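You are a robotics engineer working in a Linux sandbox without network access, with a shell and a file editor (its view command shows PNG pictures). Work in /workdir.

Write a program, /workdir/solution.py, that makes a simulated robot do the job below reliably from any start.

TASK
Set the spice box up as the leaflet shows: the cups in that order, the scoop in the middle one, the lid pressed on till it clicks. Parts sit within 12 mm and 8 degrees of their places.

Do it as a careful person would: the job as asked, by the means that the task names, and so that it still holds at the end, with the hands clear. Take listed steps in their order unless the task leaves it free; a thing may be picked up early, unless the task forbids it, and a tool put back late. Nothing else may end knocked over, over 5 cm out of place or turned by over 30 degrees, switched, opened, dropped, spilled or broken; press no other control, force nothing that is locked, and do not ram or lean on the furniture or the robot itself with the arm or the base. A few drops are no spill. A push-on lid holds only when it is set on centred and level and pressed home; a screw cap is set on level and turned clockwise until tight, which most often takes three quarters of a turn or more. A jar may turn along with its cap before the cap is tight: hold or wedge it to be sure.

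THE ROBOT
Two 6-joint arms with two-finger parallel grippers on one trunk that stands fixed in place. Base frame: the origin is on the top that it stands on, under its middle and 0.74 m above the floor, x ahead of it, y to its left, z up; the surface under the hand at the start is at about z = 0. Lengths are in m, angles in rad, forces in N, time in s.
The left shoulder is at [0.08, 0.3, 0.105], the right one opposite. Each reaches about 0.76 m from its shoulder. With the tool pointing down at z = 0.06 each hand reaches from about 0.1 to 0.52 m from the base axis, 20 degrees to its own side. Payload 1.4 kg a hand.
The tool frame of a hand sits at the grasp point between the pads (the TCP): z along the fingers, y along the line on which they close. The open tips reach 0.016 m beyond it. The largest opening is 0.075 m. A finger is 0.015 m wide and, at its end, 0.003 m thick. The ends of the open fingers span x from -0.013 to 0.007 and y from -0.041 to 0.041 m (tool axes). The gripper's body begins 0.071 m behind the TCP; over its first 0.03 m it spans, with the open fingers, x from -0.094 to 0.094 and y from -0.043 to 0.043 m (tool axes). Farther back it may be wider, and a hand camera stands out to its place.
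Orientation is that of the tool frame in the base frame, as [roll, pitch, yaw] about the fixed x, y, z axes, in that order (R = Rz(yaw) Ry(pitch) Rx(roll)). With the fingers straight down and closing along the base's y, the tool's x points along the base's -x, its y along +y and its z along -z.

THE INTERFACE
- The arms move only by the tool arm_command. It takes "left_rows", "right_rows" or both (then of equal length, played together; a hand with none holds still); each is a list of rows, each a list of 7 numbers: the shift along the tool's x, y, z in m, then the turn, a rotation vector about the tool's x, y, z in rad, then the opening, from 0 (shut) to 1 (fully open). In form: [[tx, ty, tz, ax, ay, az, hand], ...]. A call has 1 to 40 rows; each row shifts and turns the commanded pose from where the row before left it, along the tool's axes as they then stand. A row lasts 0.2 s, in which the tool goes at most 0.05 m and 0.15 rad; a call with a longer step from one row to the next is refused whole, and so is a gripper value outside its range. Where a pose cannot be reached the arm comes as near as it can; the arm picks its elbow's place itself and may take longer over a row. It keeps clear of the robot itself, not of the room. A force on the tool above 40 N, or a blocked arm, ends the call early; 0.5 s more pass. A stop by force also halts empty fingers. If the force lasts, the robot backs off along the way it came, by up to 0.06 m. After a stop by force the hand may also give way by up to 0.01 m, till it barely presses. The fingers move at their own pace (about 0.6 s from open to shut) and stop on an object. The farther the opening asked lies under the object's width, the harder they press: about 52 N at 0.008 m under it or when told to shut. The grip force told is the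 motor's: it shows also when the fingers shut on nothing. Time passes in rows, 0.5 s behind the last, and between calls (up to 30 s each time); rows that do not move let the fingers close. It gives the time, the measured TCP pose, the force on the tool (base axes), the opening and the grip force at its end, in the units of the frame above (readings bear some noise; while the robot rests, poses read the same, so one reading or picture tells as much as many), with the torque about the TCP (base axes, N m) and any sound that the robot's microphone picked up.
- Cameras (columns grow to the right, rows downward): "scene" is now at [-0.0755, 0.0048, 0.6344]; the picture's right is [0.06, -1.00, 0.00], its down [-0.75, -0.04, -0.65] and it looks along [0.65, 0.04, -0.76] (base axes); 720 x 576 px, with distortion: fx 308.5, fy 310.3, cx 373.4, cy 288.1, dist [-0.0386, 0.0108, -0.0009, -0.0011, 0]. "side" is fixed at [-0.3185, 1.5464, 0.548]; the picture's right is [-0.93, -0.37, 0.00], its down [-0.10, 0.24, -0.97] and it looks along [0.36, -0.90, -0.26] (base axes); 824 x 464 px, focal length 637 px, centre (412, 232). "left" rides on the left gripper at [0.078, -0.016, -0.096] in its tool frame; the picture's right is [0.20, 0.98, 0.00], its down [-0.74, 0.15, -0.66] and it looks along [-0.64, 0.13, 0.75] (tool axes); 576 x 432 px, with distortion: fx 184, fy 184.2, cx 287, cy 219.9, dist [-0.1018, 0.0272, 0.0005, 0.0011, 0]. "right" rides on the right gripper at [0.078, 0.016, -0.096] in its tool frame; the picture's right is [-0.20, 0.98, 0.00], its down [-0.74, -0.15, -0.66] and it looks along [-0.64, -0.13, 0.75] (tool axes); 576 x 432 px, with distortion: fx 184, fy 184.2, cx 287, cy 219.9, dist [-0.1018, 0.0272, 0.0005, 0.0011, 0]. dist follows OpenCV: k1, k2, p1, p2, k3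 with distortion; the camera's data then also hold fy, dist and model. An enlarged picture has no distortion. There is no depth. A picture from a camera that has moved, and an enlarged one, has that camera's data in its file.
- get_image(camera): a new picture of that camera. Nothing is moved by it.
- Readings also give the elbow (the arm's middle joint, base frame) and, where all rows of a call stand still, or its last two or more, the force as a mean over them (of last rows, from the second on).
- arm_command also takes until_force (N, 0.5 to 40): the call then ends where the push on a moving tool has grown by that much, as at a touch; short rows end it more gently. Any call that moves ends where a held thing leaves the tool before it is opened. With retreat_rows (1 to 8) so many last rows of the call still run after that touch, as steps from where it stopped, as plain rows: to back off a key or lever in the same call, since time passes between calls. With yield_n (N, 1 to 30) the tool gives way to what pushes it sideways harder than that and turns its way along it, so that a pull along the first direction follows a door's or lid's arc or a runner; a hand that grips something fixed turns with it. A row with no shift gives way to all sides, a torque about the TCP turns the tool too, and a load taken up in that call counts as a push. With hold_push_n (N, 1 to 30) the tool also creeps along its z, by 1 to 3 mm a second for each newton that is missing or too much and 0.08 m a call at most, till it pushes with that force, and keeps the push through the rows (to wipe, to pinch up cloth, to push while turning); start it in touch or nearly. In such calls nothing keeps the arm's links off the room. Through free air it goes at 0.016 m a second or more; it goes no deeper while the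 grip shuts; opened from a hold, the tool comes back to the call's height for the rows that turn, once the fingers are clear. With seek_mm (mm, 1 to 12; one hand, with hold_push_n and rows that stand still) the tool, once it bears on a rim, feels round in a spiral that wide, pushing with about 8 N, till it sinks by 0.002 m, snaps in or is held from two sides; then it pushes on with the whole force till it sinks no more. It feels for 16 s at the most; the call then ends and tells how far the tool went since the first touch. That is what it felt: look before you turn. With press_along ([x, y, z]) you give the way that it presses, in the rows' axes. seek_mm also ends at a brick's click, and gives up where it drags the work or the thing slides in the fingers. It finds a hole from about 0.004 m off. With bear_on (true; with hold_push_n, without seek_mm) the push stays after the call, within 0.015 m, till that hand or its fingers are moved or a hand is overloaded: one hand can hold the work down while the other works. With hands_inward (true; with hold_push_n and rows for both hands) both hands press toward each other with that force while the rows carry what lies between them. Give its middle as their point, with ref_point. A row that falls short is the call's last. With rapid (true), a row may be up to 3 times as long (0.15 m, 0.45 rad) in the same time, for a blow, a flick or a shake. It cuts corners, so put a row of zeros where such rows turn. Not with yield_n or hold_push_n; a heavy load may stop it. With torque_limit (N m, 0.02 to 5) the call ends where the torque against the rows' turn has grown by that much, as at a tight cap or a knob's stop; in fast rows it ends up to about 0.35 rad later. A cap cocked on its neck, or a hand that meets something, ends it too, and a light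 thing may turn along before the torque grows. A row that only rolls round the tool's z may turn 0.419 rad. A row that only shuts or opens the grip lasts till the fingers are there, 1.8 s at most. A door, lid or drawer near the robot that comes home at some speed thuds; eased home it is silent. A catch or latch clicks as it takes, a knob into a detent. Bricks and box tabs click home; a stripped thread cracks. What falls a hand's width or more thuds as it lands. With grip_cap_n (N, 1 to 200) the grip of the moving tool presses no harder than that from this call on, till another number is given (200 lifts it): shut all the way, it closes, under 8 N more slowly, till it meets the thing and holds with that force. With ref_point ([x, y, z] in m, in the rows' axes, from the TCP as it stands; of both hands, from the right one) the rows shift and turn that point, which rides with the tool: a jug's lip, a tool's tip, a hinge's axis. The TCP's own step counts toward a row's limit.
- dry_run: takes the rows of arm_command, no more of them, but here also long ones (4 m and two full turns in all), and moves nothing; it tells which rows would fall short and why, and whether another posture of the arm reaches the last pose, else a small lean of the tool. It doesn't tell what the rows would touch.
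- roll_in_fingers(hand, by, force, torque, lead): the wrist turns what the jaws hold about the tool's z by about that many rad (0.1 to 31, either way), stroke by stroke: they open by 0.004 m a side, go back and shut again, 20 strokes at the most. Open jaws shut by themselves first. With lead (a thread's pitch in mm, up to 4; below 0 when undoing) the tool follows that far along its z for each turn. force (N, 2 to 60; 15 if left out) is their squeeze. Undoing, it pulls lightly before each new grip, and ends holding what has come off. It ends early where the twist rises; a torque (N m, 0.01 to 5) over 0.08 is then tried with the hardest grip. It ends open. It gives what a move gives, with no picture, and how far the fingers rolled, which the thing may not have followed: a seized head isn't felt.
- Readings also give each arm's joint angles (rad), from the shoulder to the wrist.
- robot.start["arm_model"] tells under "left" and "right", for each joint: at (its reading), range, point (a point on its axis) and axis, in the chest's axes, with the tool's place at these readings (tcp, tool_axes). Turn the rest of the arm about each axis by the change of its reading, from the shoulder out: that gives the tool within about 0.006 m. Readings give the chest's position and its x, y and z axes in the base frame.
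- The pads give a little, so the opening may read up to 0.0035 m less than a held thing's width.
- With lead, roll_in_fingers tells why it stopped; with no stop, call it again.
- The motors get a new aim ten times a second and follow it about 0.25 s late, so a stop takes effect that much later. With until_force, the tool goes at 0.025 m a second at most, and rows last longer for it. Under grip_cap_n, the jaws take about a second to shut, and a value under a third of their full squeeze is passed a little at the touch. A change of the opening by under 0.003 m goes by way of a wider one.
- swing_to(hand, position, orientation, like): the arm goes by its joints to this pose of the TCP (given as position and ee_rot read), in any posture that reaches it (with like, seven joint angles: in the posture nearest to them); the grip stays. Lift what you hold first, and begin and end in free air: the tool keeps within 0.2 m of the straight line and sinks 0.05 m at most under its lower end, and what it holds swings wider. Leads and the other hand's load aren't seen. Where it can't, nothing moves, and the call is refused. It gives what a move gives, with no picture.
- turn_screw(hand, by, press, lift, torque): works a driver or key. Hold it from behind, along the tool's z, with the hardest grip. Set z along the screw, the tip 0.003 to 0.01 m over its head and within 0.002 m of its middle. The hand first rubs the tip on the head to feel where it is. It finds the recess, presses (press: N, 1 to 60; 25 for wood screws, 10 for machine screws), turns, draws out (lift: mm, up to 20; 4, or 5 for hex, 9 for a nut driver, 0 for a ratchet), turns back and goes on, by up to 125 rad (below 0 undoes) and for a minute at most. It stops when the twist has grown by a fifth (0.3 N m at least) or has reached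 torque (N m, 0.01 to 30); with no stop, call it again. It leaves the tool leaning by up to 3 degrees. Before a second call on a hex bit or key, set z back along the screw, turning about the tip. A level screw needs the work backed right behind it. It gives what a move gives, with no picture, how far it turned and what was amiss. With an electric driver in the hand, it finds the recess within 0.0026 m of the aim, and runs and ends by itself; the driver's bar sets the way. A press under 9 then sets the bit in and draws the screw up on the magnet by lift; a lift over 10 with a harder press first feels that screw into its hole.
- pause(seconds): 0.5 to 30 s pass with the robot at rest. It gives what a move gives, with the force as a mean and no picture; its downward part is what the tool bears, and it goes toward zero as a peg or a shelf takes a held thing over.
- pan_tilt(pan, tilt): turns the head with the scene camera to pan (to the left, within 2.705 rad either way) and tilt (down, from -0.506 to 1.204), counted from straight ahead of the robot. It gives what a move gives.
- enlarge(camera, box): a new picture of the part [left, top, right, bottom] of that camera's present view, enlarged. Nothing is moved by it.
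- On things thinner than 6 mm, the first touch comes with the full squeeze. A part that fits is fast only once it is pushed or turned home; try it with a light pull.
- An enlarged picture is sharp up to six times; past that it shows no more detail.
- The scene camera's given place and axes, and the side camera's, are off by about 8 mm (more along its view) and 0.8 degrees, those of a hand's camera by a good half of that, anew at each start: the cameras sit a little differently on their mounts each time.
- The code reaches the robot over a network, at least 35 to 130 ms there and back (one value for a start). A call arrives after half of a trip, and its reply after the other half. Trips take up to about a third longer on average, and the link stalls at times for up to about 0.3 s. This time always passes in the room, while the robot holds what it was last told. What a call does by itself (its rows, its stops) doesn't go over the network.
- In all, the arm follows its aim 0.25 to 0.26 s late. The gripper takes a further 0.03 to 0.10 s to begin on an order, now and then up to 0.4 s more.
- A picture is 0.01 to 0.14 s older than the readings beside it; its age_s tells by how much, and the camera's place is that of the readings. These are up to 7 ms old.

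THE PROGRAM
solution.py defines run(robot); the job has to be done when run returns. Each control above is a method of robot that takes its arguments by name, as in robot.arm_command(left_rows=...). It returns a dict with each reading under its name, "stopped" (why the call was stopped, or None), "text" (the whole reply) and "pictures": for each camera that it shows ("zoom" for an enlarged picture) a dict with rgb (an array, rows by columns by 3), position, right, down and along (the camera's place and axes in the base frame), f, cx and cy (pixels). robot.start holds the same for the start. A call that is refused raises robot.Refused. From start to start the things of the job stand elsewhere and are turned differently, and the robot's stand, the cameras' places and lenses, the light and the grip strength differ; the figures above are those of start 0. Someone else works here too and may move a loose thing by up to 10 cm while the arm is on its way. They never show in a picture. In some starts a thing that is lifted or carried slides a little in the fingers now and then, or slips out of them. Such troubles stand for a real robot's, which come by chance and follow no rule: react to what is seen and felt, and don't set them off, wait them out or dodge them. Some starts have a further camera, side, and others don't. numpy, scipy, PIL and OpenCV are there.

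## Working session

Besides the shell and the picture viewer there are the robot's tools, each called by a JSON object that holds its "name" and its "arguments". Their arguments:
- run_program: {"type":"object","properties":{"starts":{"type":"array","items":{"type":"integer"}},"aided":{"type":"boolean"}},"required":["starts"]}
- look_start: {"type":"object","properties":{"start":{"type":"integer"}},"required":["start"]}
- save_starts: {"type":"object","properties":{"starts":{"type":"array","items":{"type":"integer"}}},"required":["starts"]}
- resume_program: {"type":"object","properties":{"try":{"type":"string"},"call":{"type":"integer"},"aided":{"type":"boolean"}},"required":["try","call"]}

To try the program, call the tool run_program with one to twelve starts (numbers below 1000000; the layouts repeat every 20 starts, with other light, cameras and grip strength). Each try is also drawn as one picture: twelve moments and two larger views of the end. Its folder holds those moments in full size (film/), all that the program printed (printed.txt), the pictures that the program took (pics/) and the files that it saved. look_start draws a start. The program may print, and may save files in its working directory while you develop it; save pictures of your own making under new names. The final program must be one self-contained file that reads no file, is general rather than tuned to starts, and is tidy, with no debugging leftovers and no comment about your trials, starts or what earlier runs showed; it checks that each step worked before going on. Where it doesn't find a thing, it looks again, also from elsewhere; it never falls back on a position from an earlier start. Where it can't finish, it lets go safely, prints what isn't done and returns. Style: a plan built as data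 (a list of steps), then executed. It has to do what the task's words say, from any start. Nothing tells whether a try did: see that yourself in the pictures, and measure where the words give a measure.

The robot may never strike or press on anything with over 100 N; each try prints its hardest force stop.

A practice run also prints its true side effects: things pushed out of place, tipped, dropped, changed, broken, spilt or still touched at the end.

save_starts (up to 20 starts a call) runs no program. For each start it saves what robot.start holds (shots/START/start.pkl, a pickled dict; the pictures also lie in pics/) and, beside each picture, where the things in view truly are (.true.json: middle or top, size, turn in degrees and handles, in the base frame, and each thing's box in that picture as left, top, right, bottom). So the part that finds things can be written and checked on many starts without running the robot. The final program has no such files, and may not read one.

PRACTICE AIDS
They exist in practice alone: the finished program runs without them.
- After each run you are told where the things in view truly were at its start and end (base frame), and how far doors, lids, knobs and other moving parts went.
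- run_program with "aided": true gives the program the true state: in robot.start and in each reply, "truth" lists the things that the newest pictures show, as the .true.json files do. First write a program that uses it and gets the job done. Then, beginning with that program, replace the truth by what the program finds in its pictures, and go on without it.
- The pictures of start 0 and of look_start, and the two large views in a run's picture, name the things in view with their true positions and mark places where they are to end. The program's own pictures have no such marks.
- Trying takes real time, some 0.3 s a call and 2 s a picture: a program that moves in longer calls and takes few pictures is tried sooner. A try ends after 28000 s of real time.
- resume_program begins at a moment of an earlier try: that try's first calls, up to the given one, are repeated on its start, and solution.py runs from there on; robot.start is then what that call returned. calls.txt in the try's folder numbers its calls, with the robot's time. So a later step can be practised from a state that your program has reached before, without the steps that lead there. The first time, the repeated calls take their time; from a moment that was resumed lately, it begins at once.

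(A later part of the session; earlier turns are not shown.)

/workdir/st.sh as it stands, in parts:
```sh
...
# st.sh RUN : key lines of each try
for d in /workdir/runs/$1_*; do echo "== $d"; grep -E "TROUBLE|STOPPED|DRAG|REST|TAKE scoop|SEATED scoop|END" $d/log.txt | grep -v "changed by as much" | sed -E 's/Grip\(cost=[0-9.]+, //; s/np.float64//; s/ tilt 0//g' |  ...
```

```bash
cd /workdir && sed -n 1,290p src/f_work.py
```

```text
# ---------------------------------------------------------------- the work

# What is in the fingers, how it was taken, its pose in tool axes, and whether it would not go into its place so.
Load = namedtuple("Load", "name kind stance held awkward")

# Where the cups' rims belong, from the middle of the tin's.
SUNK = (TIN_FLOOR + CUP_HEIGHT - TIN_HEIGHT) * UP
SLOTS = {MIDDLE: SUNK, **{name: SUNK + RING_RADIUS * heading(-index * np.pi / 3) for index, name in enumerate(RING)}}
# The scoop lies across the middle cup, on the spice, its handle to the right.
SCOOP_IN_CUP = Solid(np.array([0, (HANDLE_END - BOWL) / 2, SCOOP_HEIGHT - SPICE_DEPTH]), turn(-np.pi / 2 * UP))
# Where an arm waits: its azimuth to its own side, and its reach.  A load stays over the table.
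AWAY, ACROSS, AHEAD = (2.4, 0.44), (-0.9, 0.44), (0.0, 0.22)
# Where the left and the right arm wait while the head looks, and how far the head turns.
LOOKOUTS = [(AWAY, AWAY, 0.0), (AWAY, ACROSS, 0.0), (ACROSS, AWAY, 0.0), (AWAY, AWAY, 0.4), (AWAY, AWAY, -0.4)]


class Bench:
    """The two arms and what is known of the things: their poses, and in seated those in the tin, in the tin's axes."""

    def __init__(self, robot):
        self.robot = robot
        self.arms = [Arm(robot, "left"), Arm(robot, "right")]
        self.poses, self.seated, self.spots, self.tray_rim = {}, {}, [], []
        self.leaflet, self.load, self.parked, self.spoilt, self.mirages = None, None, {}, [], []
        self.head = self.first_head = tuple(robot.start["head pan, tilt"])
        self.clicked = False

    # ------------------------------------------------------------ moving about

    def carries(self, arm):
        return self.load is not None and self.load.stance.arm is arm

    def go(self, arm, place, axes):
        stopped = arm.travel(place, axes, 0.03 if self.carries(arm) else 0.04)
        if stopped:
            raise Trouble(f"the {arm.side} arm was stopped on its way: {stopped}")

    def rise(self, arm):
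        missing = CARRY_HEIGHT - arm.tool.centre[2]
        stopped = missing > 0.004 and arm.shift(missing * UP)
        if stopped:
            raise Trouble(f"the {arm.side} arm was stopped as it rose: {stopped}")

    def park(self, arm, berth=AWAY):
        tilt, height = 0.55, 0.18
        if self.carries(arm):
            berth, tilt, height = AHEAD if berth == AWAY else berth, self.load.stance.tilt, CARRY_HEIGHT
        if self.parked.get(arm) != berth:
            yaw = berth[0] * np.sign(arm.foot[1])
            self.parked.pop(arm, None)
            self.rise(arm)
            self.go(arm, arm.foot + berth[1] * heading(yaw) + height * UP, attitude(yaw, tilt))
            self.parked[arm] = berth

    def use(self, arm):
        """Clears the way for an arm; the first time, it learns its errors from the tin."""
        for other in self.arms:
            if other is not arm:
                self.park(other)
        self.parked.pop(arm, None)
        if not arm.levelled:
            out = at_height(self.known("tin").centre - arm.foot, 0.0)
            self.go(arm, arm.foot + np.clip(length(out) - 0.07, 0.2, 0.44) * unit(out) + 0.15 * UP, attitude(bearing(out), 0.42))
            self.sight_tin(arm, 0.05, 0.13)
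            self.sight_tin(arm)

    def hover(self, stance, point):
        axes = attitude(stance.yaw, stance.tilt)
        self.use(stance.arm)
        self.go(stance.arm, at_height(point - axes @ grip_tip(stance.grip), CARRY_HEIGHT), axes)

    # ------------------------------------------------------------ seeing from the head

    def known(self, name):
        if name not in self.poses:
            raise Trouble(f"the {name} is nowhere to be seen")
        return self.poses[name]

    def survey(self):
        """Looks over the table, with the arms and the head elsewhere as long as a loose thing is missing."""
        due = KINDS if all(map(self.is_done, CUPS)) else [*CUPS, "lid"]
        things = [name for name in ["tin", *due] if not self.load or name != self.load.name]
        found, looks, self.spots = {}, [], []
        for *berths, pan in LOOKOUTS:
            for arm, berth in sorted(zip(self.arms, berths), key=lambda pair: pair[1] != AWAY):
                self.park(arm, berth)
            head = self.first_head[0] + pan, self.first_head[1]
            if head != self.head:
                self.robot.pan_tilt(pan=head[0], tilt=head[1])
                self.head = head
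            look = Survey(self.robot, self.leaflet)
            looks.append(look)
            self.leaflet = look.leaflet
            self.spots = self.spots or look.bare_spots()
            for name, pose in look.cups([name for name in things if name in CUPS]).items():
                if name not in found and all(radial(pose.centre - found[cup].centre) > 0.04 for cup in CUPS if cup in found):
                    found[name] = pose
            if "lid" in things and "lid" not in found:
                found.update(look.lid())
            if "tin" not in found:
                found.update(look.tin(found.get("lid")))
            if "scoop" in things and "scoop" not in found and "scoop" not in self.seated:
                found.update(look.scoop([found[name].centre for name in CUPS if name in found]))
                self.tray_rim = look.tray_rim(found["scoop"].centre) if "scoop" in found else []
            if self.leaflet and "tin" in found and all(name in found or name in self.seated for name in things):
                break
        if not self.leaflet:
            raise Trouble("the leaflet is nowhere to be seen")
        for name in [name for name in things if name in CUPS and name not in found and name not in self.seated][:1]:
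            others = [found[other].centre for other in found if other != "tin"] + self.mirages
            fallen = sorted((cup for look in looks for cup in look.fallen_cups(others)), key=lambda cup: cup.seen)
            log("  survey fallen", *["%.2f %s" % (cup.seen, off_truth(name, cup)) for cup in fallen[::-1][:8]])
            found.update({name: cup for cup in fallen if cup.seen > 0.6})
        self.take_stock(found)

    def take_stock(self, found):
        """Takes over what the head found; the cups in the tin tell how the tin is turned."""
        self.poses = dict(found)
        tin = self.known("tin")
        inside = {name: tin.relative(found[name]) for name in CUPS
                  if name in found and radial(found[name].centre - tin.centre) < TIN_INSIDE and found[name].slant < LEVEL}
        turns = [heading(bearing(inside[name].centre) - bearing(self.seated[name].centre))
                 for name in RING if name in inside and name in self.seated]
        self.poses["tin"] = tin = tin._replace(axes=turn(bearing(np.sum(turns, 0)) * UP) if turns else np.eye(3))
        self.seated = {name: pose for name, pose in self.seated.items()
                       if name not in found or name in inside and radial(tin.at(pose.centre) - found[name].centre) < 0.008}
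        for name in inside:
            self.seated.setdefault(name, Solid(at_height(tin.own(found[name].centre), SUNK[2])))
        self.place_seated()
        log("SURVEY", *["%s %s" % (n[:4], off_truth(n, p)) for n, p in self.poses.items()], "seated", list(self.seated), "spots", len(self.spots))

    def place_seated(self):
        """Turns the tin's axes to fit the ring of cups as it stands, and gives the things in it their poses."""
        turns = [wrap(bearing(self.seated[name].centre) - bearing(SLOTS[name])) for name in RING if name in self.seated]
        ring = Solid(np.zeros(3), turn(np.mean([angle for angle in turns if abs(angle) < 0.2] or [0]) * UP))
        self.poses["tin"] = self.poses["tin"].carrying(ring)
        self.seated = {name: ring.relative(pose) if name == "scoop" else Solid(ring.own(pose.centre))
                       for name, pose in self.seated.items()}
        self.poses.update({name: self.poses["tin"].carrying(pose) for name, pose in self.seated.items()})

    # ------------------------------------------------------------ seeing from the hand

    def sight(self, arm, name, guess, search, slant):
        """Measures a loose thing."""
        kind = kind_of(name, guess)
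        view = arm.look(guess.centre, kind.radius + search + 0.004)
        found = kind.find(view, guess, search, slant)
        log("  sight", name, found.seen, (found.centre - guess.centre) * 1000, np.degrees(found.normal[:2]), "z %.1f" % (1000 * found.centre[2]), "true", off_truth(name, found))
        if found.seen < kind.least or length(found.centre - guess.centre) > 2 * search or found.centre[2] < 0:
            self.mirages += [guess.centre] * (kind is FALLEN)
            raise Trouble(f"the hand's camera does not find the {name} where it was")
        if kind is FALLEN and slant > 1:
            return opened(view, found)
        if kind is SCOOP or found.slant > (LEANING if kind is LID else LEVEL):
            return found
        if kind is LID:
            found = found.upright()
        on_top = found.centre[2] - self.poses[name].centre[2] > 0.025
        return found if on_top else arm.learn(found, self.poses[name].centre)

    def seated_cups(self):
        return {name: pose.centre for name, pose in self.seated.items() if name in CUPS}

    def sight_tin(self, arm, search=0.02, slant=0.04):
        """Measures the tin and the cups in it from where all of its rim shows.  Gives the cups that showed."""
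        known, cups = self.known("tin"), self.seated_cups()
        view = arm.look(known.centre, TIN_RIM + search + 0.008)
        tin = find_ring(view, known.carrying(Solid(0.2 * search * UP)), TIN_RIM, search, 0.012, slant, list(cups.values()))
        log("  sight tin", tin.seen, (tin.centre - known.centre) * 1000, np.degrees(tin.normal[:2]), np.degrees(tin.yaw))
        if tin.seen < 0.45 + 0.05 * len(cups) or tin.slant > 0.22 or tin.centre[2] < TIN_HEIGHT / 2:
            raise Trouble("the hand's camera does not find the tin where it was")
        return self.accept_tin(arm, view, tin)

    def track_tin(self, arm, around, radius):
        """Measures the tin anew from close by, with whatever rims show around a point."""
        known = self.poses["tin"]
        view = arm.look(around, radius)
        tin = find_ring(view, known, TIN_RIM, 0.008, 0.005, 0.01, list(self.seated_cups().values()), 0.004)
        log("    track", tin.seen, (tin.centre - known.centre) * 1000, np.degrees(tin.normal[:2]), np.degrees(tin.yaw))
        if tin.seen < 0.3:
            raise Trouble("the tin is no longer under the hand")
        self.accept_tin(arm, view, tin)

    def accept_tin(self, arm, view, tin):
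        shown = []
        for name, offset in self.seated_cups().items():
            cup = find_ring(view, tin.carrying(Solid(offset)), CUP_RIM, 0.007, 0.0, 0.003, trust=0.0004)
            if cup.seen > 0.38:
                self.seated[name] = Solid(at_height(tin.own(cup.centre), SUNK[2]))
                shown.append(name)
        self.poses["tin"] = arm.learn(tin, at_height(self.poses["tin"].centre, TIN_HEIGHT)).upright()
        self.place_seated()
        return shown

    def overlook(self, stance):
        self.hover(stance, self.known("tin").centre - 0.065 * heading(stance.yaw))
        return self.sight_tin(stance.arm)

    def is_held(self):
        return -0.0045 < self.load.stance.arm.gap - self.load.stance.grip.width < 0.003

    def measure_load(self):
        """Measures how the thing sits in the fingers, since it may slide, unless the camera has it edge on."""
        name, kind, stance, held, _ = self.load
        arm = stance.arm
        if not self.is_held():
            raise Trouble(f"the {name} is not in the fingers")
        known = arm.tool.carrying(held)
        if kind is FALLEN or held.own(arm.eye[0])[2] < 0.025:
            return
        found = kind.find(arm.look(known.centre, kind.radius + 0.01), known, 0.007, 0.12)
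        log("    held", name, found.seen, "gap", arm.gap * 1000, (arm.tool.own(found.centre) - held.centre) * 1000, np.degrees(turn_vector(held.axes.T @ arm.tool.relative(found).axes)), "true", off_truth(name, found))
        if found.seen > (0.6 if kind is SCOOP else 0.4):
            self.load = self.load._replace(held=arm.tool.relative(found))

    # ------------------------------------------------------------ where things go

    def slot(self, name):
        """A thing's place in the tin's axes.  A cup gives way a little to those that are in."""
        if name == "lid":
            return Solid(LID_PROUD * UP)
        if name == "scoop":
            return self.seated[MIDDLE].carrying(SCOOP_IN_CUP)
        trials = SLOTS[name] + [[x, y, 0] for x in ticks(0.005, 0.00025) for y in ticks(0.005, 0.00025)]
        gaps = [TIN_INSIDE - CUP_RADIUS - radial(trials)]
        gaps += [radial(trials - centre) - 2 * CUP_RADIUS for other, centre in self.seated_cups().items() if other != name]
        costs = 0.2 * radial(trials - SLOTS[name]) ** 2 + (np.maximum(0.0025 - np.array(gaps), 0) ** 2).sum(0)
        return Solid(trials[np.argmin(costs)])

    def is_done(self, name):
        if name == "lid":
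            return self.clicked
        if name not in self.seated:
            return False
        if name == "scoop":
            miss = self.slot(name).relative(self.seated[name])
            return length(miss.centre) < 0.008 and length(turn_vector(miss.axes)) < np.radians(6)
        return radial(self.seated[name].centre - SLOTS[name]) < 0.009

    def obstacles(self, name):
        obstacles = [Obstacle(top, TRAY_RIM / 2) for top in self.tray_rim if name == "scoop"]
        for other, pose in self.poses.items():
            if other == "tin":
                obstacles.append(Obstacle(pose.centre, TIN_RIM + 0.002, TIN_INSIDE))
            elif other == "lid" != name:
                obstacles += [Obstacle(pose.centre, KNOB), Obstacle(pose.centre - KNOB_HEIGHT * UP, LID_RADIUS)]
            elif other != name:
                hollow = (name, other) == ("scoop", MIDDLE)
                obstacles.append(Obstacle(pose.centre, KINDS[other].radius, hollow * (CUP_RIM - RIM_WIDTH / 2)))
        return obstacles

    def sites(self, name, pose, taking, grips=None, avoidable=False):
        """The sites for taking or leaving a thing.  Beside the leaflet only that side's arm goes."""
        x, y, _ = self.leaflet.own(pose.centre)
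        arms, obstacles = [arm for arm in self.arms if x < -0.025 or y * arm.foot[1] > 0], self.obstacles(name)
        return {grip: Site(pose, grip, grip.opening if taking else grip.width + 0.004, obstacles, self.leaflet, arms,
                           4 * self.spoilt.count(grip) if pose is self.poses.get(name) else 0, avoidable)
                for grip in grips or kind_of(name, pose).grips}

    def targets(self, name):
        return self.sites(name, self.known("tin").carrying(self.slot(name)), False, HANDLE_GRIPS if name == "scoop" else None)

    def rests(self, name, kind):
        """Poses in which a thing would stand on the bare table, those near the tin first."""
        obstacles = self.obstacles(name)
        room = 0.012 + (LID_RADIUS if kind is LID else kind.radius)
        spots = sorted(self.spots, key=lambda spot: radial(spot - self.known("tin").centre))
        return [Solid(spot + (kind.height + TRAY_FLOOR / 2) * UP, turn(yaw * UP)) for spot in spots
                if from_robot(spot, self.arms[0]) > 0.05 and all(radial(spot - top) > radius + room for top, radius, _ in obstacles)
                for yaw in (YAWS[::3] if kind is SCOOP else [0.0])]

    def plan_detour(self, name, kind, limit, first_leg):
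        """The first leg's stance and the rest by way of which a thing comes to its place at the least cost."""
        targets, best = self.targets(name), None
        for rest in self.rests(name, kind):
            leg = first_leg(rest, limit)
            onward = leg and best_carry(targets, self.sites(name, rest, True, list(targets), True), min(WORST, limit - leg.cost))
            if onward:
                best, limit = (leg, rest), leg.cost + onward.cost - 0.2
        return best

    def plan_pickup(self, name):
        """How to take a thing: for its place if one arm can do that with ease, else for a rest on the way."""
        pose = self.known(name)
        if from_robot(pose.centre, self.arms[0]) < 0.13:
            for arm in self.arms:
                self.park(arm)
        sources = self.sites(name, pose, True)
        best = best_carry(sources, self.targets(name)) if pose.slant < SLANTED else None
```

```bash
cd /workdir && sed -n 291,540p src/f_work.py
```

```text
        if not best or best.cost > 7:
            detour = self.plan_detour(name, kind_of(name, pose), best.cost - 4 if best else HOPELESS, lambda rest, limit:
                                      best_carry(sources, self.sites(name, rest, False, list(sources), True), limit))
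            best = detour[0] if detour else best
        if not best:
            raise Trouble(f"no grip takes the {name} on its way")
        return best

    def plan_delivery(self):
        """How to stand at the load's place, if it can be brought there as it is held."""
        name, _, stance, held, awkward = self.load
        site = self.targets(name).get(stance.grip)
        level = (attitude(0, stance.tilt) @ held.normal)[2] > np.cos(LEANING)
        return site.stance(stance.arm, stance.tilt, WORST) if site and level and not awkward else None

    def plan_rest(self):
        """Where and how to put the load down."""
        name, kind, (_, arm, grip, tilt, _), held, _ = self.load
        best = self.plan_detour(name, kind, HOPELESS, lambda rest, limit:
                                self.sites(name, rest, False, [grip], True)[grip].release(arm, tilt, held.normal, limit))
        if not best:
            raise Trouble(f"there is no room to put the {name} down")
        return best

    # ------------------------------------------------------------ taking and leaving

    def spot(self, name, stance):
        """Brings the hand over a thing and measures it from there."""
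        stance.arm.opening = max(stance.grip.opening, 0.05) / FULL_GAP
        self.hover(stance, grip_point(self.poses[name], stance.grip))
        pose = self.poses[name]
        slant = 1.3 if name == "scoop" or kind_of(name, pose) is FALLEN else 0.05 if pose.slant < LEVEL else 0.2
        self.poses[name] = self.sight(stance.arm, name, pose, 0.03, slant)

    def reach_down(self, name, stance):
        """Steers the fingertips to their place at a thing.  Gives by how much they stay short."""
        arm, grip, found = stance.arm, stance.grip, self.poses[name]
        tip = grip_tip(grip)
        for _ in range(4):
            axes = attitude(stance.yaw if grip.facing is None else found.yaw + grip.facing, stance.tilt)
            above = max(0.014, 0.05 - (axes @ (arm.eye[0] - tip))[2])
            if arm.approach(tip, grip_point(found, grip) + (grip.depth + above) * UP, axes):
                self.spoilt.append(grip)
                raise Trouble(f"the hand is blocked over the {name}")
            found = self.poses[name] = self.sight(arm, name, found, 0.012, 0.15 if name == "scoop" else 0.03)
            if radial(grip_point(found, grip) - arm.tool.at(tip)) < np.clip(0.3 * (grip.opening - grip.width), 0.0015, 0.003):
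                break
        arm.set_gap(grip.opening)
        short = arm.lower(tip, grip_point(found, grip), axes)
        log("  down", name, "short", short * 1000, (arm.tool.at(tip) - grip_point(found, grip)) * 1000)
        return short

    def free_scoop(self):
        """Draws a scoop that leans on a tray's rim away from it, the shut fingertips in its bowl, so that it rights itself."""
        sites = self.sites("scoop", self.poses["scoop"], True, IN_BOWL)
        stance = best_carry(sites, sites, HOPELESS)
        if not stance:
            raise Trouble("the fingers do not get into the scoop's bowl")
        log("DRAG", stance.arm.side, "cost %.1f tilt %.0f yaw %.0f" % (stance.cost, np.degrees(stance.tilt), np.degrees(stance.yaw)))
        self.spot("scoop", stance)
        self.reach_down("scoop", stance)
        stance.arm.drag(0.025 * heading(bearing(self.poses["scoop"].normal)))
        log("  dragged", (stance.arm.tool.at(FINGERTIP) - self.poses["scoop"].centre) * 1000, stance.arm.force)
        self.rise(stance.arm)
        self.survey()

    def prepare(self, name):
        """Plans a grip and brings the hand over the thing; it plans anew if from there the thing lies otherwise."""
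        for _ in range(3):
            planned, stance = self.known(name), self.plan_pickup(name)
            log("TAKE", name, stance.arm.side, "cost %.1f tilt %.0f yaw %.0f" % (stance.cost, np.degrees(stance.tilt), np.degrees(stance.yaw)), stance.grip)
            self.spot(name, stance)
            if name == "scoop" and len(self.tray_rim) and self.poses[name].centre[2] > TRAY_HEIGHT + 0.0085:
                self.tray_rim = []
            elif self.poses[name].normal @ planned.normal > np.cos(LEANING):
                break
        return stance

    def take(self, name):
        """Grips a thing and lifts it."""
        if name not in self.poses:
            self.survey()
        for _ in range(2):
            if name == "scoop" and 0.3 < abs(self.known(name).axes[2, 1]) < 0.76:
                self.free_scoop()
        stance = self.prepare(name)
        arm, grip, kind = stance.arm, stance.grip, kind_of(name, self.poses[name])
        if self.reach_down(name, stance) > 0.35 * grip.depth:
            self.spoilt.append(grip)
            raise Trouble(f"the fingers met something beside the {name}")
        found = self.poses[name]
        held = arm.tool.relative(found)
        if grip.facing is not None:
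            held = held._replace(axes=align(held.axes @ heading(grip.facing + np.pi / 2), [0, 1, 0]) @ held.axes)
        held = held._replace(centre=held.centre - held.at(np.array(grip.point)) * [0, 1, 0])
        arm.set_gap(0.0, grip_cap_n=kind.squeeze)
        self.load = Load(name, kind, stance, held, found.slant > SLANTED)
        self.spoilt.append(grip)
        self.measure_load()
        self.seated.pop(name, None)
        del self.poses[name]
        self.rise(arm)
        self.spoilt = []

    def load_pose(self):
        return self.load.stance.arm.tool.carrying(self.load.held)

    def bearing_load(self, stance, yaw):
        """The tool's axes that hold the load level (and turned to yaw, unless it is round), and its foot in them."""
        held, axes = self.load.held, attitude(stance.yaw, stance.tilt)
        if (axes @ held.normal)[2] > np.cos(LEANING):
            axes = align(axes @ held.normal, UP) @ axes
        if stance.grip.facing is not None:
            axes = turn((yaw - bearing(axes @ held.axes[:, 0])) * UP) @ axes
        return axes, held.centre - self.load.kind.height * axes.T @ UP

    def let_go(self):
        arm = self.load.stance.arm
        arm.set_gap(arm.gap + 0.006)
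        self.load = None
        self.rise(arm)

    def set_down(self, stance, rest):
        """Lowers the load on the bare table till it touches."""
        name, arm = self.load.name, stance.arm
        log("REST", name, rest.centre, np.degrees(rest.yaw), np.degrees(stance.yaw), "tilt", np.degrees(stance.tilt), "cost", stance.cost)
        self.hover(stance, grip_point(rest, stance.grip))
        self.measure_load()
        axes, foot = self.bearing_load(stance, rest.yaw)
        if arm.approach(foot, at_height(rest.centre, 0.025), axes):
            raise Trouble(f"the {name} met something over the table")
        short = arm.lower(foot, at_height(rest.centre, -0.015), axes)
        log("  touch at", short * 1000 - 15, arm.force, off_truth(name, self.load_pose()))
        if not self.is_held() or short > 0.03:
            raise Trouble(f"the {name} did not come down on the table")
        if self.load.kind is not FALLEN:
            pose = self.load_pose().upright()
            self.poses[name] = pose._replace(centre=at_height(pose.centre, rest.centre[2]))
        self.let_go()

    def line_up(self, stance):
        """Brings the load just over its place in the tin, measuring both after each move."""
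        name, arm = self.load.name, stance.arm
        for _ in range(6):
            tin, goal = self.poses["tin"], self.poses["tin"].carrying(self.slot(name))
            axes, foot = self.bearing_load(stance, goal.yaw)
            if arm.approach(foot, at_height(goal.centre, tin.centre[2] + 0.009), axes):
                raise Trouble(f"the {name} met something over the tin")
            self.measure_load()
            self.track_tin(arm, goal.centre - 0.03 * heading(stance.yaw) * (name != "lid"), 0.11 if name == "lid" else 0.075)
            goal, pose = self.poses["tin"].carrying(self.slot(name)), self.load_pose()
            miss = radial(pose.at(-KINDS[name].height * UP) - goal.centre)
            log("  line", name, (pose.at(-KINDS[name].height * UP) - at_height(goal.centre, self.poses["tin"].centre[2])) * 1000, "slant", np.degrees(pose.slant), "true", in_tin(name))
            if miss < 0.0011 and pose.slant < 0.03:
                return
        if miss > 0.0025:
            raise Trouble(f"the {name} does not come over its place")

    def lower_load(self, stance):
        """Lowers the load into its place.  Gives by how much it stays short."""
        name = self.load.name
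        goal = self.poses["tin"].carrying(self.slot(name))
        axes, foot = self.bearing_load(stance, goal.yaw)
        short = stance.arm.lower(foot, goal.centre - KINDS[name].height * UP, axes)
        log("  lowered", name, "short", short * 1000, stance.arm.force, "true", in_tin(name))
        if not self.is_held():
            raise Trouble(f"the {name} is not in the fingers")
        return short

    def seat(self, stance, slack):
        """Lines the load up and lowers it; where it stays more than slack (m) short, it is lined up anew."""
        self.overlook(stance)
        self.measure_load()
        for allowed in slack:
            self.line_up(stance)
            if self.lower_load(stance) < allowed:
                return
            foot = self.load_pose().at(-KINDS[self.load.name].height * UP)
            stance.arm.shift((self.poses["tin"].centre[2] + 0.012 - foot[2]) * UP)
            self.measure_load()
        self.load = self.load._replace(awkward=True)
        raise Trouble(f"the {self.load.name} does not go down into its place")

    def leave_cup(self, stance):
        name = self.load.name
        self.seat(stance, (0.005, 0.015, 0.015))
        self.seated[name] = Solid(at_height(self.poses["tin"].own(self.load_pose().centre), SUNK[2]))
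        self.let_go()
        if name not in self.overlook(stance):
            del self.seated[name]
            raise Trouble(f"the {name} does not show in its place")
        log("  SEATED", name, (self.seated[name].centre - SLOTS[name]) * 1000, "true", in_tin(name))

    def leave_scoop(self, stance):
        self.seat(stance, (0.004, 0.004, 0.006))
        self.seated["scoop"] = self.poses["tin"].relative(self.load_pose())
        self.let_go()
        stance.arm.opening = 1.0
        self.overlook(stance)
        del self.seated["scoop"]
        found = self.sight(stance.arm, "scoop", self.poses["scoop"], 0.008, 0.4)
        self.seated["scoop"] = self.poses["tin"].relative(found)
        self.place_seated()
        miss = self.slot("scoop").relative(self.seated["scoop"])
        log("  SEATED scoop", miss.centre * 1000, np.degrees(turn_vector(miss.axes)), "true", in_tin("scoop"))

    def leave_lid(self, stance):
        arm = stance.arm
        arm.sounds = ""
        self.seat(stance, (0.006, 0.006, 0.006))
        if not arm.press():
            raise Trouble("the lid does not click")
        self.clicked = True
        self.let_go()
        self.overlook(stance)

    def put(self, name, leave):
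        """Carries a thing to its place in the tin, by way of a rest where one grip cannot do it all."""
        for _ in range(6):
            if not self.load:
                self.take(name)
            stance = self.plan_delivery() if self.load.name == name else None
            if stance:
                log("DELIVER", name, "cost %.1f yaw %.0f" % (stance.cost, np.degrees(stance.yaw)))
                leave(self, stance)
                break
            self.set_down(*self.plan_rest())
        if not self.is_done(name):
            raise Trouble(f"the {name} is not in its place")

    def take_bearings(self):
        """Frees the hands, unless one holds a thing well, and looks at everything anew."""
        if self.load and not self.is_held():
            self.seated.pop(self.load.name, None)
            self.load = None
        for arm in self.arms:
            if not self.carries(arm) and arm not in self.parked:
                arm.set_gap(arm.gap + 0.006)
        for arm in self.arms:
            if not (arm.calibrated or self.carries(arm) or arm.calibrate()):
                self.park(arm, AHEAD)
                arm.calibrate()
        self.survey()

    def free_hands(self):
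        """Puts down what is still held."""
        if self.load and self.is_held():
            self.set_down(*self.plan_rest())
```

```bash
cd /workdir && for s in 12 14; do echo "=== $s"; grep -vE "line |track|held|sight tin|survey cups|survey lid|survey tin|calibrate|changed by as much" runs/030_start$s/log.txt | sed -E 's/Grip\(cost=[0-9.]+, //; s/np.float64//' | cut -c1-230; done
```

```text
=== 12
[26 26s] SURVEY turm [ 4 -4  2] chil [15 -3  2] coco [  4 -12   2] must [17 -5 -2] pink [15  0 -2] card [ 4 -6  2] cumi [ 8  0 -2] lid [ 14 -22  -1] tin [11 -9  0] seated [] spots 16
[28 26s] TAKE turmeric right cost 0.1 tilt 20 yaw 50 point=(0, 0, 0), depth=0.012, facing=None, slide=0.004, width=0.055, opening=0.072)
[34 50s]   sight turmeric 1.0 [ 9.   -2.07  3.04] [ 0.82 -0.34] z 47.0 true [13 -6  5]
[36 53s]   sight turmeric 1.0 [-1.55  0.4   0.64] [-0.08 -0.23] z 44.5 true [ 5 -4  3]
[38 56s]   down turmeric short 1.141 [ 0.42 -0.05  1.14]
[46 72s] TOPPLED turmeric [ 0.21 -0.04  0.  ] 65.0
[61 85s] SURVEY turm [ 5 -9  2] chil [15 -3  2] coco [  4 -12   2] must [17 -5 -2] pink [15  0 -2] card [ 4 -6  2] cumi [ 8  0 -2] lid [ 14 -22  -1] tin [11 -9  0] seated [] spots 16
[61 85s] TAKE turmeric right cost 0.0 tilt 20 yaw 60 point=(0, 0, 0), depth=0.012, facing=None, slide=0.004, width=0.055, opening=0.072)
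[64 104s]   sight turmeric 0.906 [ 2.62  3.6  -1.63] [-0.37  0.23] z 42.4 true [ 8 -5  0]
[66 106s]   sight turmeric 1.0 [-0.83  0.1  -0.47] [0.09 0.  ] z 42.7 true [ 6 -6  1]
[68 110s]   down turmeric short 0.179 [ 0.84 -1.34  0.18]
[71 114s] DELIVER turmeric cost 0.0 yaw 30
[73 116s] TROUBLE the hand's camera does not find the tin where it was
[148 178s] SURVEY chil [15 -3  2] coco [  4 -12   2] must [17 -4 -2] pink [15  0 -2] card [ 4 -6  2] cumi [ 8  0 -2] tin [ 16 -14   0] seated [] spots 19
[148 178s] DELIVER turmeric cost 0.0 yaw 30
[159 197s]   lowered turmeric short 0.307 [ 0.6 -0.1 -0.2] true [-1  1 -3] tilt 1
[163 202s]   SEATED turmeric [0.62 0.26 0.  ] true [ 0  0 -4] tilt 0
[163 202s] RESULT turmeric True [ 0  0 -4] tilt 0
[194 235s] SURVEY turm [ 17 -14   0] chil [15 -3  2] coco [  4 -12   2] must [17 -5 -2] pink [15  0 -2] card [ 4 -6  2] cumi [ 8  0 -2] lid [ 14 -22  -1] tin [ 16 -14   0] seated ['turmeric'] spots 20
[194 235s] TAKE chilli left cost 0.2 tilt 25 yaw -10 point=(0, 0, 0), depth=0.012, facing=None, slide=0.004, width=0.055, opening=0.072)
[202 290s]   sight chilli 1.0 [-7.27 -3.91 -4.35] [0.99 0.2 ] z 39.6 true [ 8 -7 -2]
[204 293s]   sight chilli 0.875 [ 0.23 -2.83  0.68] [-0.91  0.17] z 43.4 true [13 -8  1]
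[206 296s]   down chilli short 0.064 [-0.74 -0.32  0.06]
[212 308s] SOUND heard thud
[214 312s] TOPPLED chilli [0.33 0.13 0.  ] 65.0
[242 344s] SURVEY turm [ 17 -14   0] chil [12 -4 -2] coco [  4 -12   2] must [17 -5 -2] pink [15  0 -2] card [ 4 -6  2] cumi [ 8  0 -2] lid [ 14 -22  -1] tin [ 16 -14   0] seated ['turmeric'] spots 16
[242 344s] TAKE chilli right cost 0.9 tilt 30 yaw 50 point=(0, 0, 0), depth=0.012, facing=None, slide=0.004, width=0.055, opening=0.072)
[244 356s]   sight chilli 1.0 [-4.25 -3.61  1.98] [ 0.75 -0.13] z 46.0 true [ 8 -8  0]
[246 358s]   sight chilli 0.896 [-1.28 -0.97  0.38] [-0.49 -0.64] z 45.4 true [ 9 -8 -1]
[248 361s]   down chilli short 0.83 [-0.58 -0.15  0.83]
[251 366s] DELIVER chilli cost 0.0 yaw 10
[259 380s]   lowered chilli short -0.733 [-2.7 -1.5 -0.8] true [59  0 -4] tilt 0
[263 385s]   SEATED chilli [ 0.48 -0.    0.  ] true [59  0 -4] tilt 0
[263 385s] RESULT chilli True [59  0 -4] tilt 0
[277 399s] SURVEY turm [ 16 -14   0] chil [ 15 -12   0] coco [  4 -12   2] must [17 -5 -2] pink [15  0 -2] card [ 4 -6  2] cumi [ 8  0 -2] lid [ 14 -22  -1] tin [ 15 -14   0] seated ['turmeric', 'chilli'] spots 19
[299 399s] TAKE coconut right cost 2.1 tilt 20 yaw 110 point=(0, 0, 0), depth=0.012, facing=None, slide=0.004, width=0.055, opening=0.072)
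[302 424s]   sight coconut 0.948 [ 8.76  4.81 -0.64] [-0.04  0.02] z 43.4 true [12 -7  1]
[304 426s]   sight coconut 0.75 [-0.37 -1.16  0.24] [-0.05 -0.71] z 43.9 true [10 -9  2]
[306 430s]   down coconut short -0.414 [-1.04 -0.02 -0.41]
[312 440s] SOUND heard thud
[314 445s] TOPPLED coconut [ 0.21 -0.04  0.  ] 65.0
[328 459s] SURVEY turm [ 16 -14   0] chil [ 15 -12   0] coco [ 5 -9  2] must [17 -5 -2] pink [15  0 -2] card [ 4 -6  2] cumi [ 8  0 -2] lid [ 14 -22  -1] tin [ 15 -14   0] seated ['turmeric', 'chilli'] spots 21
[328 459s] TAKE coconut right cost 1.8 tilt 20 yaw 60 point=(0, 0, 0), depth=0.012, facing=None, slide=0.004, width=0.055, opening=0.072)
[331 480s]   sight coconut 0.927 [ 5.13 -1.44 -0.51] [0.72 1.14] z 43.5 true [ 10 -10   1]
[333 483s]   sight coconut 1.0 [-1.15  0.03 -0.7 ] [-0.07  0.07] z 43.1 true [ 8 -8  1]
[335 486s]   down coconut short 0.64 [ 0.88 -0.37  0.64]
[338 490s] DELIVER coconut cost 2.2 yaw 90
[348 504s]   lowered coconut short 0.297 [ 2.   0.4 -0.3] true [ 29 -50  -3] tilt 1
[352 510s]   SEATED coconut [-0.52  1.49  0.  ] true [ 29 -50  -4] tilt 0
[352 510s] RESULT coconut True [ 29 -50  -4] tilt 0
=== 14
[27 28s] SURVEY turm [ -8 -15  -2] chil [-14 -16   2] coco [ -6 -14  -2] must [ -6 -14   2] pink [ -7 -14  -2] card [ -7 -15   2] cumi [-13 -20   2] lid [ -1 -16  -1] tin [ -6 -13   0] seated [] spots 17
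[27 28s] TAKE turmeric left cost 0.2 tilt 25 yaw 0 point=(0, 0, 0), depth=0.012, facing=None, slide=0.004, width=0.055, opening=0.072)
[33 56s]   sight turmeric 1.0 [10.08 14.19  6.51] [-0.01 -1.06] z 50.5 true [ 2 -1  5]
[35 59s]   sight turmeric 1.0 [-0.56 -0.13 -0.37] [-0.04 -0.09] z 44.0 true [ -6 -11  -2]
[37 62s]   down turmeric short -0.647 [-0.76 -0.06 -0.65]
[43 75s] SOUND heard thud
[45 80s] TOPPLED turmeric [ 0.13 -0.1   0.  ] 65.0
[60 95s] SURVEY turm [ -5 -14   2] chil [-14 -16   2] coco [ -6 -14  -2] must [ -6 -14   2] pink [ -7 -14  -2] card [ -7 -15   2] cumi [-13 -20   2] lid [ -1 -16  -1] tin [ -6 -13   0] seated [] spots 18
[63 95s] TAKE turmeric right cost 0.8 tilt 14 yaw 0 point=(0, 0, 0), depth=0.012, facing=None, slide=0.004, width=0.055, opening=0.072)
[69 116s]   sight turmeric 0.99 [ 1.72  4.71 -3.44] [ 0.11 -0.31] z 40.6 true [-3 -9 -1]
[71 119s]   sight turmeric 1.0 [-1.1  -0.62 -0.03] [-0.04 -0.06] z 43.3 true [ -5 -13   1]
[73 122s]   down turmeric short -0.012 [-1.03  0.01 -0.01]
[76 126s] DELIVER turmeric cost 0.0 yaw 30
[87 140s]   lowered turmeric short 0.408 [-0.4 -0.1  0.8] true [ 0  0 -3] tilt 2
[91 145s]   SEATED turmeric [ 0.32 -0.36  0.  ] true [ 0  1 -4] tilt 0
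[91 145s] RESULT turmeric True [ 0  1 -4] tilt 0
[106 158s] SURVEY turm [ -6 -14   0] chil [-14 -16   2] coco [ -6 -14  -2] must [ -6 -14   2] pink [ -7 -14  -2] card [ -7 -15   2] cumi [-13 -20   2] lid [ -1 -16  -1] tin [ -6 -13   0] seated ['turmeric'] spots 18
[106 158s] TAKE chilli left cost 1.6 tilt 30 yaw -20 point=(0, 0, 0), depth=0.012, facing=None, slide=0, width=0.055, opening=0.072)
[109 178s]   sight chilli 0.948 [11.03  4.61 -1.69] [-0.72 -0.52] z 42.3 true [ -3 -12   0]
[111 181s]   sight chilli 0.906 [ 0.26  0.57 -0.55] [-0.85  0.31] z 42.5 true [ -7 -14   0]
[113 184s]   down chilli short -2.07 [-0.17  0.32 -2.07]
[120 202s] SOUND heard thud
[122 207s] TOPPLED chilli [ 0.13 -0.11  0.  ] 65.0
[137 222s] SURVEY turm [ -6 -14   0] chil [ -5 -14   2] coco [ -6 -14  -2] must [ -6 -14   2] pink [ -7 -14  -2] card [ -7 -15   2] cumi [-13 -20   2] lid [ -1 -16  -1] tin [ -6 -13   0] seated ['turmeric'] spots 13
[143 222s] TAKE chilli right cost 0.5 tilt 25 yaw 10 point=(0, 0, 0), depth=0.012, facing=None, slide=0.004, width=0.055, opening=0.072)
[146 242s]   sight chilli 0.938 [ 1.11  3.89 -0.1 ] [ 0.01 -1.48] z 43.9 true [ -4 -10   2]
[148 244s]   sight chilli 0.927 [-0.74 -0.47  0.17] [0.09 0.02] z 44.0 true [ -5 -13   2]
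[150 247s]   down chilli short -1.006 [-0.65 -0.18 -1.01]
[153 252s] DELIVER chilli cost 0.0 yaw 10
[163 266s]   lowered chilli short 0.186 [2.1 0.8 0. ] true [59  1 -3] tilt 1
[167 271s]   SEATED chilli [-1.75  0.    0.  ] true [58  1 -4] tilt 0
[167 271s] RESULT chilli True [58  1 -4] tilt 0
[181 284s] SURVEY turm [ -5 -14   0] chil [ -7 -14   0] coco [ -6 -14  -2] must [ -6 -14   2] pink [ -7 -14  -2] card [ -7 -15   2] cumi [-13 -20   2] lid [ -1 -16  -1] tin [ -6 -13   0] seated ['turmeric', 'chilli'] spots 18
[181 284s] TAKE coconut right cost 0.7 tilt 25 yaw 60 point=(0, 0, 0), depth=0.012, facing=None, slide=0.004, width=0.055, opening=0.072)
[184 307s]   sight coconut 1.0 [-0.04  2.6   3.49] [0.14 0.08] z 47.5 true [ -6 -11   1]
[186 309s]   sight coconut 1.0 [-1.81  0.51  0.1 ] [-0.02  0.03] z 46.1 true [ -8 -11   0]
[188 311s]   sight coconut 1.0 [-0.03 -0.14 -0.14] [-0.01 -0.02] z 45.9 true [ -7 -12   0]
[190 314s]   down coconut short 1.495 [-0.76 -0.19  1.5 ]
[196 330s] SOUND heard thud
[198 334s] TOPPLED coconut [ 0.2  -0.13  0.  ] 65.0
[214 347s] SURVEY turm [ -5 -14   0] chil [ -7 -14   0] coco [328 182  16] t7/89 must [ -6 -13   2] pink [ -7 -14  -2] card [ -7 -15   2] cumi [-13 -20   2] lid [ -1 -16  -1] tin [ -6 -13   0] seated ['turmeric', 'chilli'] spots 1
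[214 347s] TAKE coconut left cost 30.3 tilt 30 yaw 0 point=(0, 0, 0), depth=0.012, facing=None, slide=-0.004, width=0.055, opening=0.072)
[217 368s]   sight coconut 0.792 [-1.58  1.34  9.16] [-11.84  -8.61] z 53.2 true [327 184  25] t15/89
[219 371s]   sight coconut 0.667 [ 4.99 -1.21 -8.09] [-16.26  -6.78] z 45.1 true [332 182  17] t18/89
[221 373s]   sight coconut 0.75 [ 4.6  -0.2  -2.33] [-20.21  -6.07] z 42.7 true [336 182  15] t22/89
[223 375s]   sight coconut 0.75 [ 0.37  0.31 -0.01] [-19.69  -6.09] z 42.7 true [337 183  15] t21/89
[225 377s]   sight coconut 0.781 [ 3.   -0.29 -0.58] [-19.54  -6.15] z 42.1 true [340 182  14] t21/89
[229 382s]   down coconut short 16.011 [-4.92 -1.83 16.01]
[229 382s] TROUBLE the fingers met something beside the coconut
[297 470s] SURVEY turm [ -5 -14   0] chil [ -7 -14   0] must [ -6 -13   2] pink [ -7 -14  -2] card [ -7 -15   2] cumi [-13 -20   2] lid [ -1 -16  -1] tin [ -6 -13   0] coco [332 185  16] t15/89 seated ['turmeric', 'chilli'] spots 
[297 470s] TAKE coconut left cost 51.6 tilt 30 yaw 0 point=(0, 0, 0), depth=0.012, facing=None, slide=-0.004, width=0.055, opening=0.072)
[300 488s]   sight coconut 0.792 [ 2.42 -1.64  8.86] [-13.74  -8.84] z 52.9 true [334 183  25] t17/89
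[302 491s]   sight coconut 0.667 [ 4.49 -1.34 -7.58] [-16.34  -6.29] z 45.3 true [339 182  17] t18/89
[304 493s]   sight coconut 0.781 [ 5.11  0.48 -2.97] [-19.7   -6.72] z 42.3 true [344 182  14] t21/89
[306 495s]   sight coconut 0.802 [-0.08  0.05 -0.52] [-19.3   -6.31] z 41.8 true [344 182  14] t21/89
[308 497s]   sight coconut 0.781 [ 1.05  1.75 -0.26] [-19.69  -6.54] z 41.5 true [345 184  14] t21/89
[311 501s]   down coconut short 21.596 [-7.23 -1.35 21.6 ]
[311 501s] TROUBLE the fingers met something beside the coconut
[379 590s] SURVEY turm [ -5 -14   0] chil [ -7 -14   0] must [ -6 -13   2] pink [ -7 -14  -2] card [ -7 -15   2] cumi [-13 -20   2] lid [ -1 -16  -1] tin [ -6 -13   0] coco [332 184  16] t15/89 seated ['turmeric', 'chilli'] spots 
[379 590s] TAKE coconut left cost 56.1 tilt 30 yaw 0 point=(0, 0, 0), depth=0.012, facing=None, slide=-0.004, width=0.055, opening=0.072)
[382 607s]   sight coconut 0.812 [ 1.86 -1.82  8.92] [-13.6   -8.27] z 52.9 true [334 183  25] t16/89
[384 610s]   sight coconut 0.667 [ 5.52 -0.84 -8.25] [-16.44  -7.05] z 44.7 true [339 182  17] t18/89
[386 613s]   sight coconut 0.75 [ 4.83  0.1  -2.43] [-19.64  -6.6 ] z 42.2 true [344 182  14] t21/89
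[388 615s]   sight coconut 0.792 [-0.21 -0.1   0.1 ] [-19.91  -6.22] z 42.3 true [344 182  14] t21/89
[390 617s]   sight coconut 0.802 [0.34 0.6  0.05] [-19.61  -6.12] z 42.4 true [344 182  14] t21/89
[393 620s]   down coconut short 20.504 [-6.57  0.43 20.5 ]
[393 620s] TROUBLE the fingers met something beside the coconut
[411 636s] SURVEY turm [ -5 -14   0] chil [ -7 -14   0] coco [335 181  16] t8/89 must [ -6 -13   2] pink [ -7 -14  -2] card [ -7 -16   2] cumi [-13 -20   2] lid [ -1 -16  -1] tin [ -6 -13   0] seated ['turmeric', 'chilli'] spots 1
[411 636s] TROUBLE no grip takes the coconut on its way
[424 636s] SURVEY turm [ -5 -14   0] chil [ -7 -14   0] coco [335 181  16] t8/89 must [ -6 -13   2] pink [ -7 -14  -2] card [ -7 -16   2] cumi [-13 -20   2] lid [ -1 -16  -1] tin [ -6 -13   0] seated ['turmeric', 'chilli'] spots 1
[424 636s] TROUBLE no grip takes the coconut on its way
[437 636s] SURVEY turm [ -5 -14   0] chil [ -7 -14   0] coco [335 181  16] t8/89 must [ -6 -13   2] pink [ -7 -14  -2] card [ -7 -16   2] cumi [-13 -20   2] lid [ -1 -16  -1] tin [ -6 -13   0] seated ['turmeric', 'chilli'] spots 1
[437 636s] TROUBLE no grip takes the coconut on its way
[437 636s] RESULT coconut False [-188  -45   -1] tilt 89
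```

```bash
cd /workdir && ls runs/030_start14/ runs/030_start14/pics | head -40; sed -n 195,216p runs/030_start14/calls.txt | cut -c1-150
```

```text
runs/030_start14/:
calls.txt
film
film.png
log.pkl
log.txt
pics
poses.pkl
printed.txt
solution.py

runs/030_start14/pics:
000_left.json
000_left.png
000_right.json
000_right.png
000_scene.json
000_scene.png
000_side.json
000_side.png
004_zoom.json
004_zoom.png
006_zoom.json
006_zoom.png
009_zoom.json
009_zoom.png
011_zoom.json
011_zoom.png
019_scene.json
019_scene.png
020_zoom.json
020_zoom.png
021_zoom.json
021_zoom.png
022_zoom.json
022_zoom.png
023_zoom.json
023_zoom.png
024_zoom.json
024_zoom.png
195 328.5 s arm_command
196 329.5 s arm_command
197 331.3 s arm_command
198 333.9 s pause
199 334.7 s arm_command
200 343.4 s arm_command
201 347.0 s arm_command
202 347.1 s get_image
203 347.2 s enlarge
204 347.3 s enlarge
205 347.4 s enlarge
206 347.5 s enlarge
207 347.6 s enlarge
208 347.7 s enlarge
209 349.7 s enlarge
210 350.1 s enlarge
211 350.6 s enlarge
212 350.9 s enlarge
213 351.3 s enlarge
214 353.3 s enlarge
215 364.4 s arm_command
216 367.8 s arm_command
```

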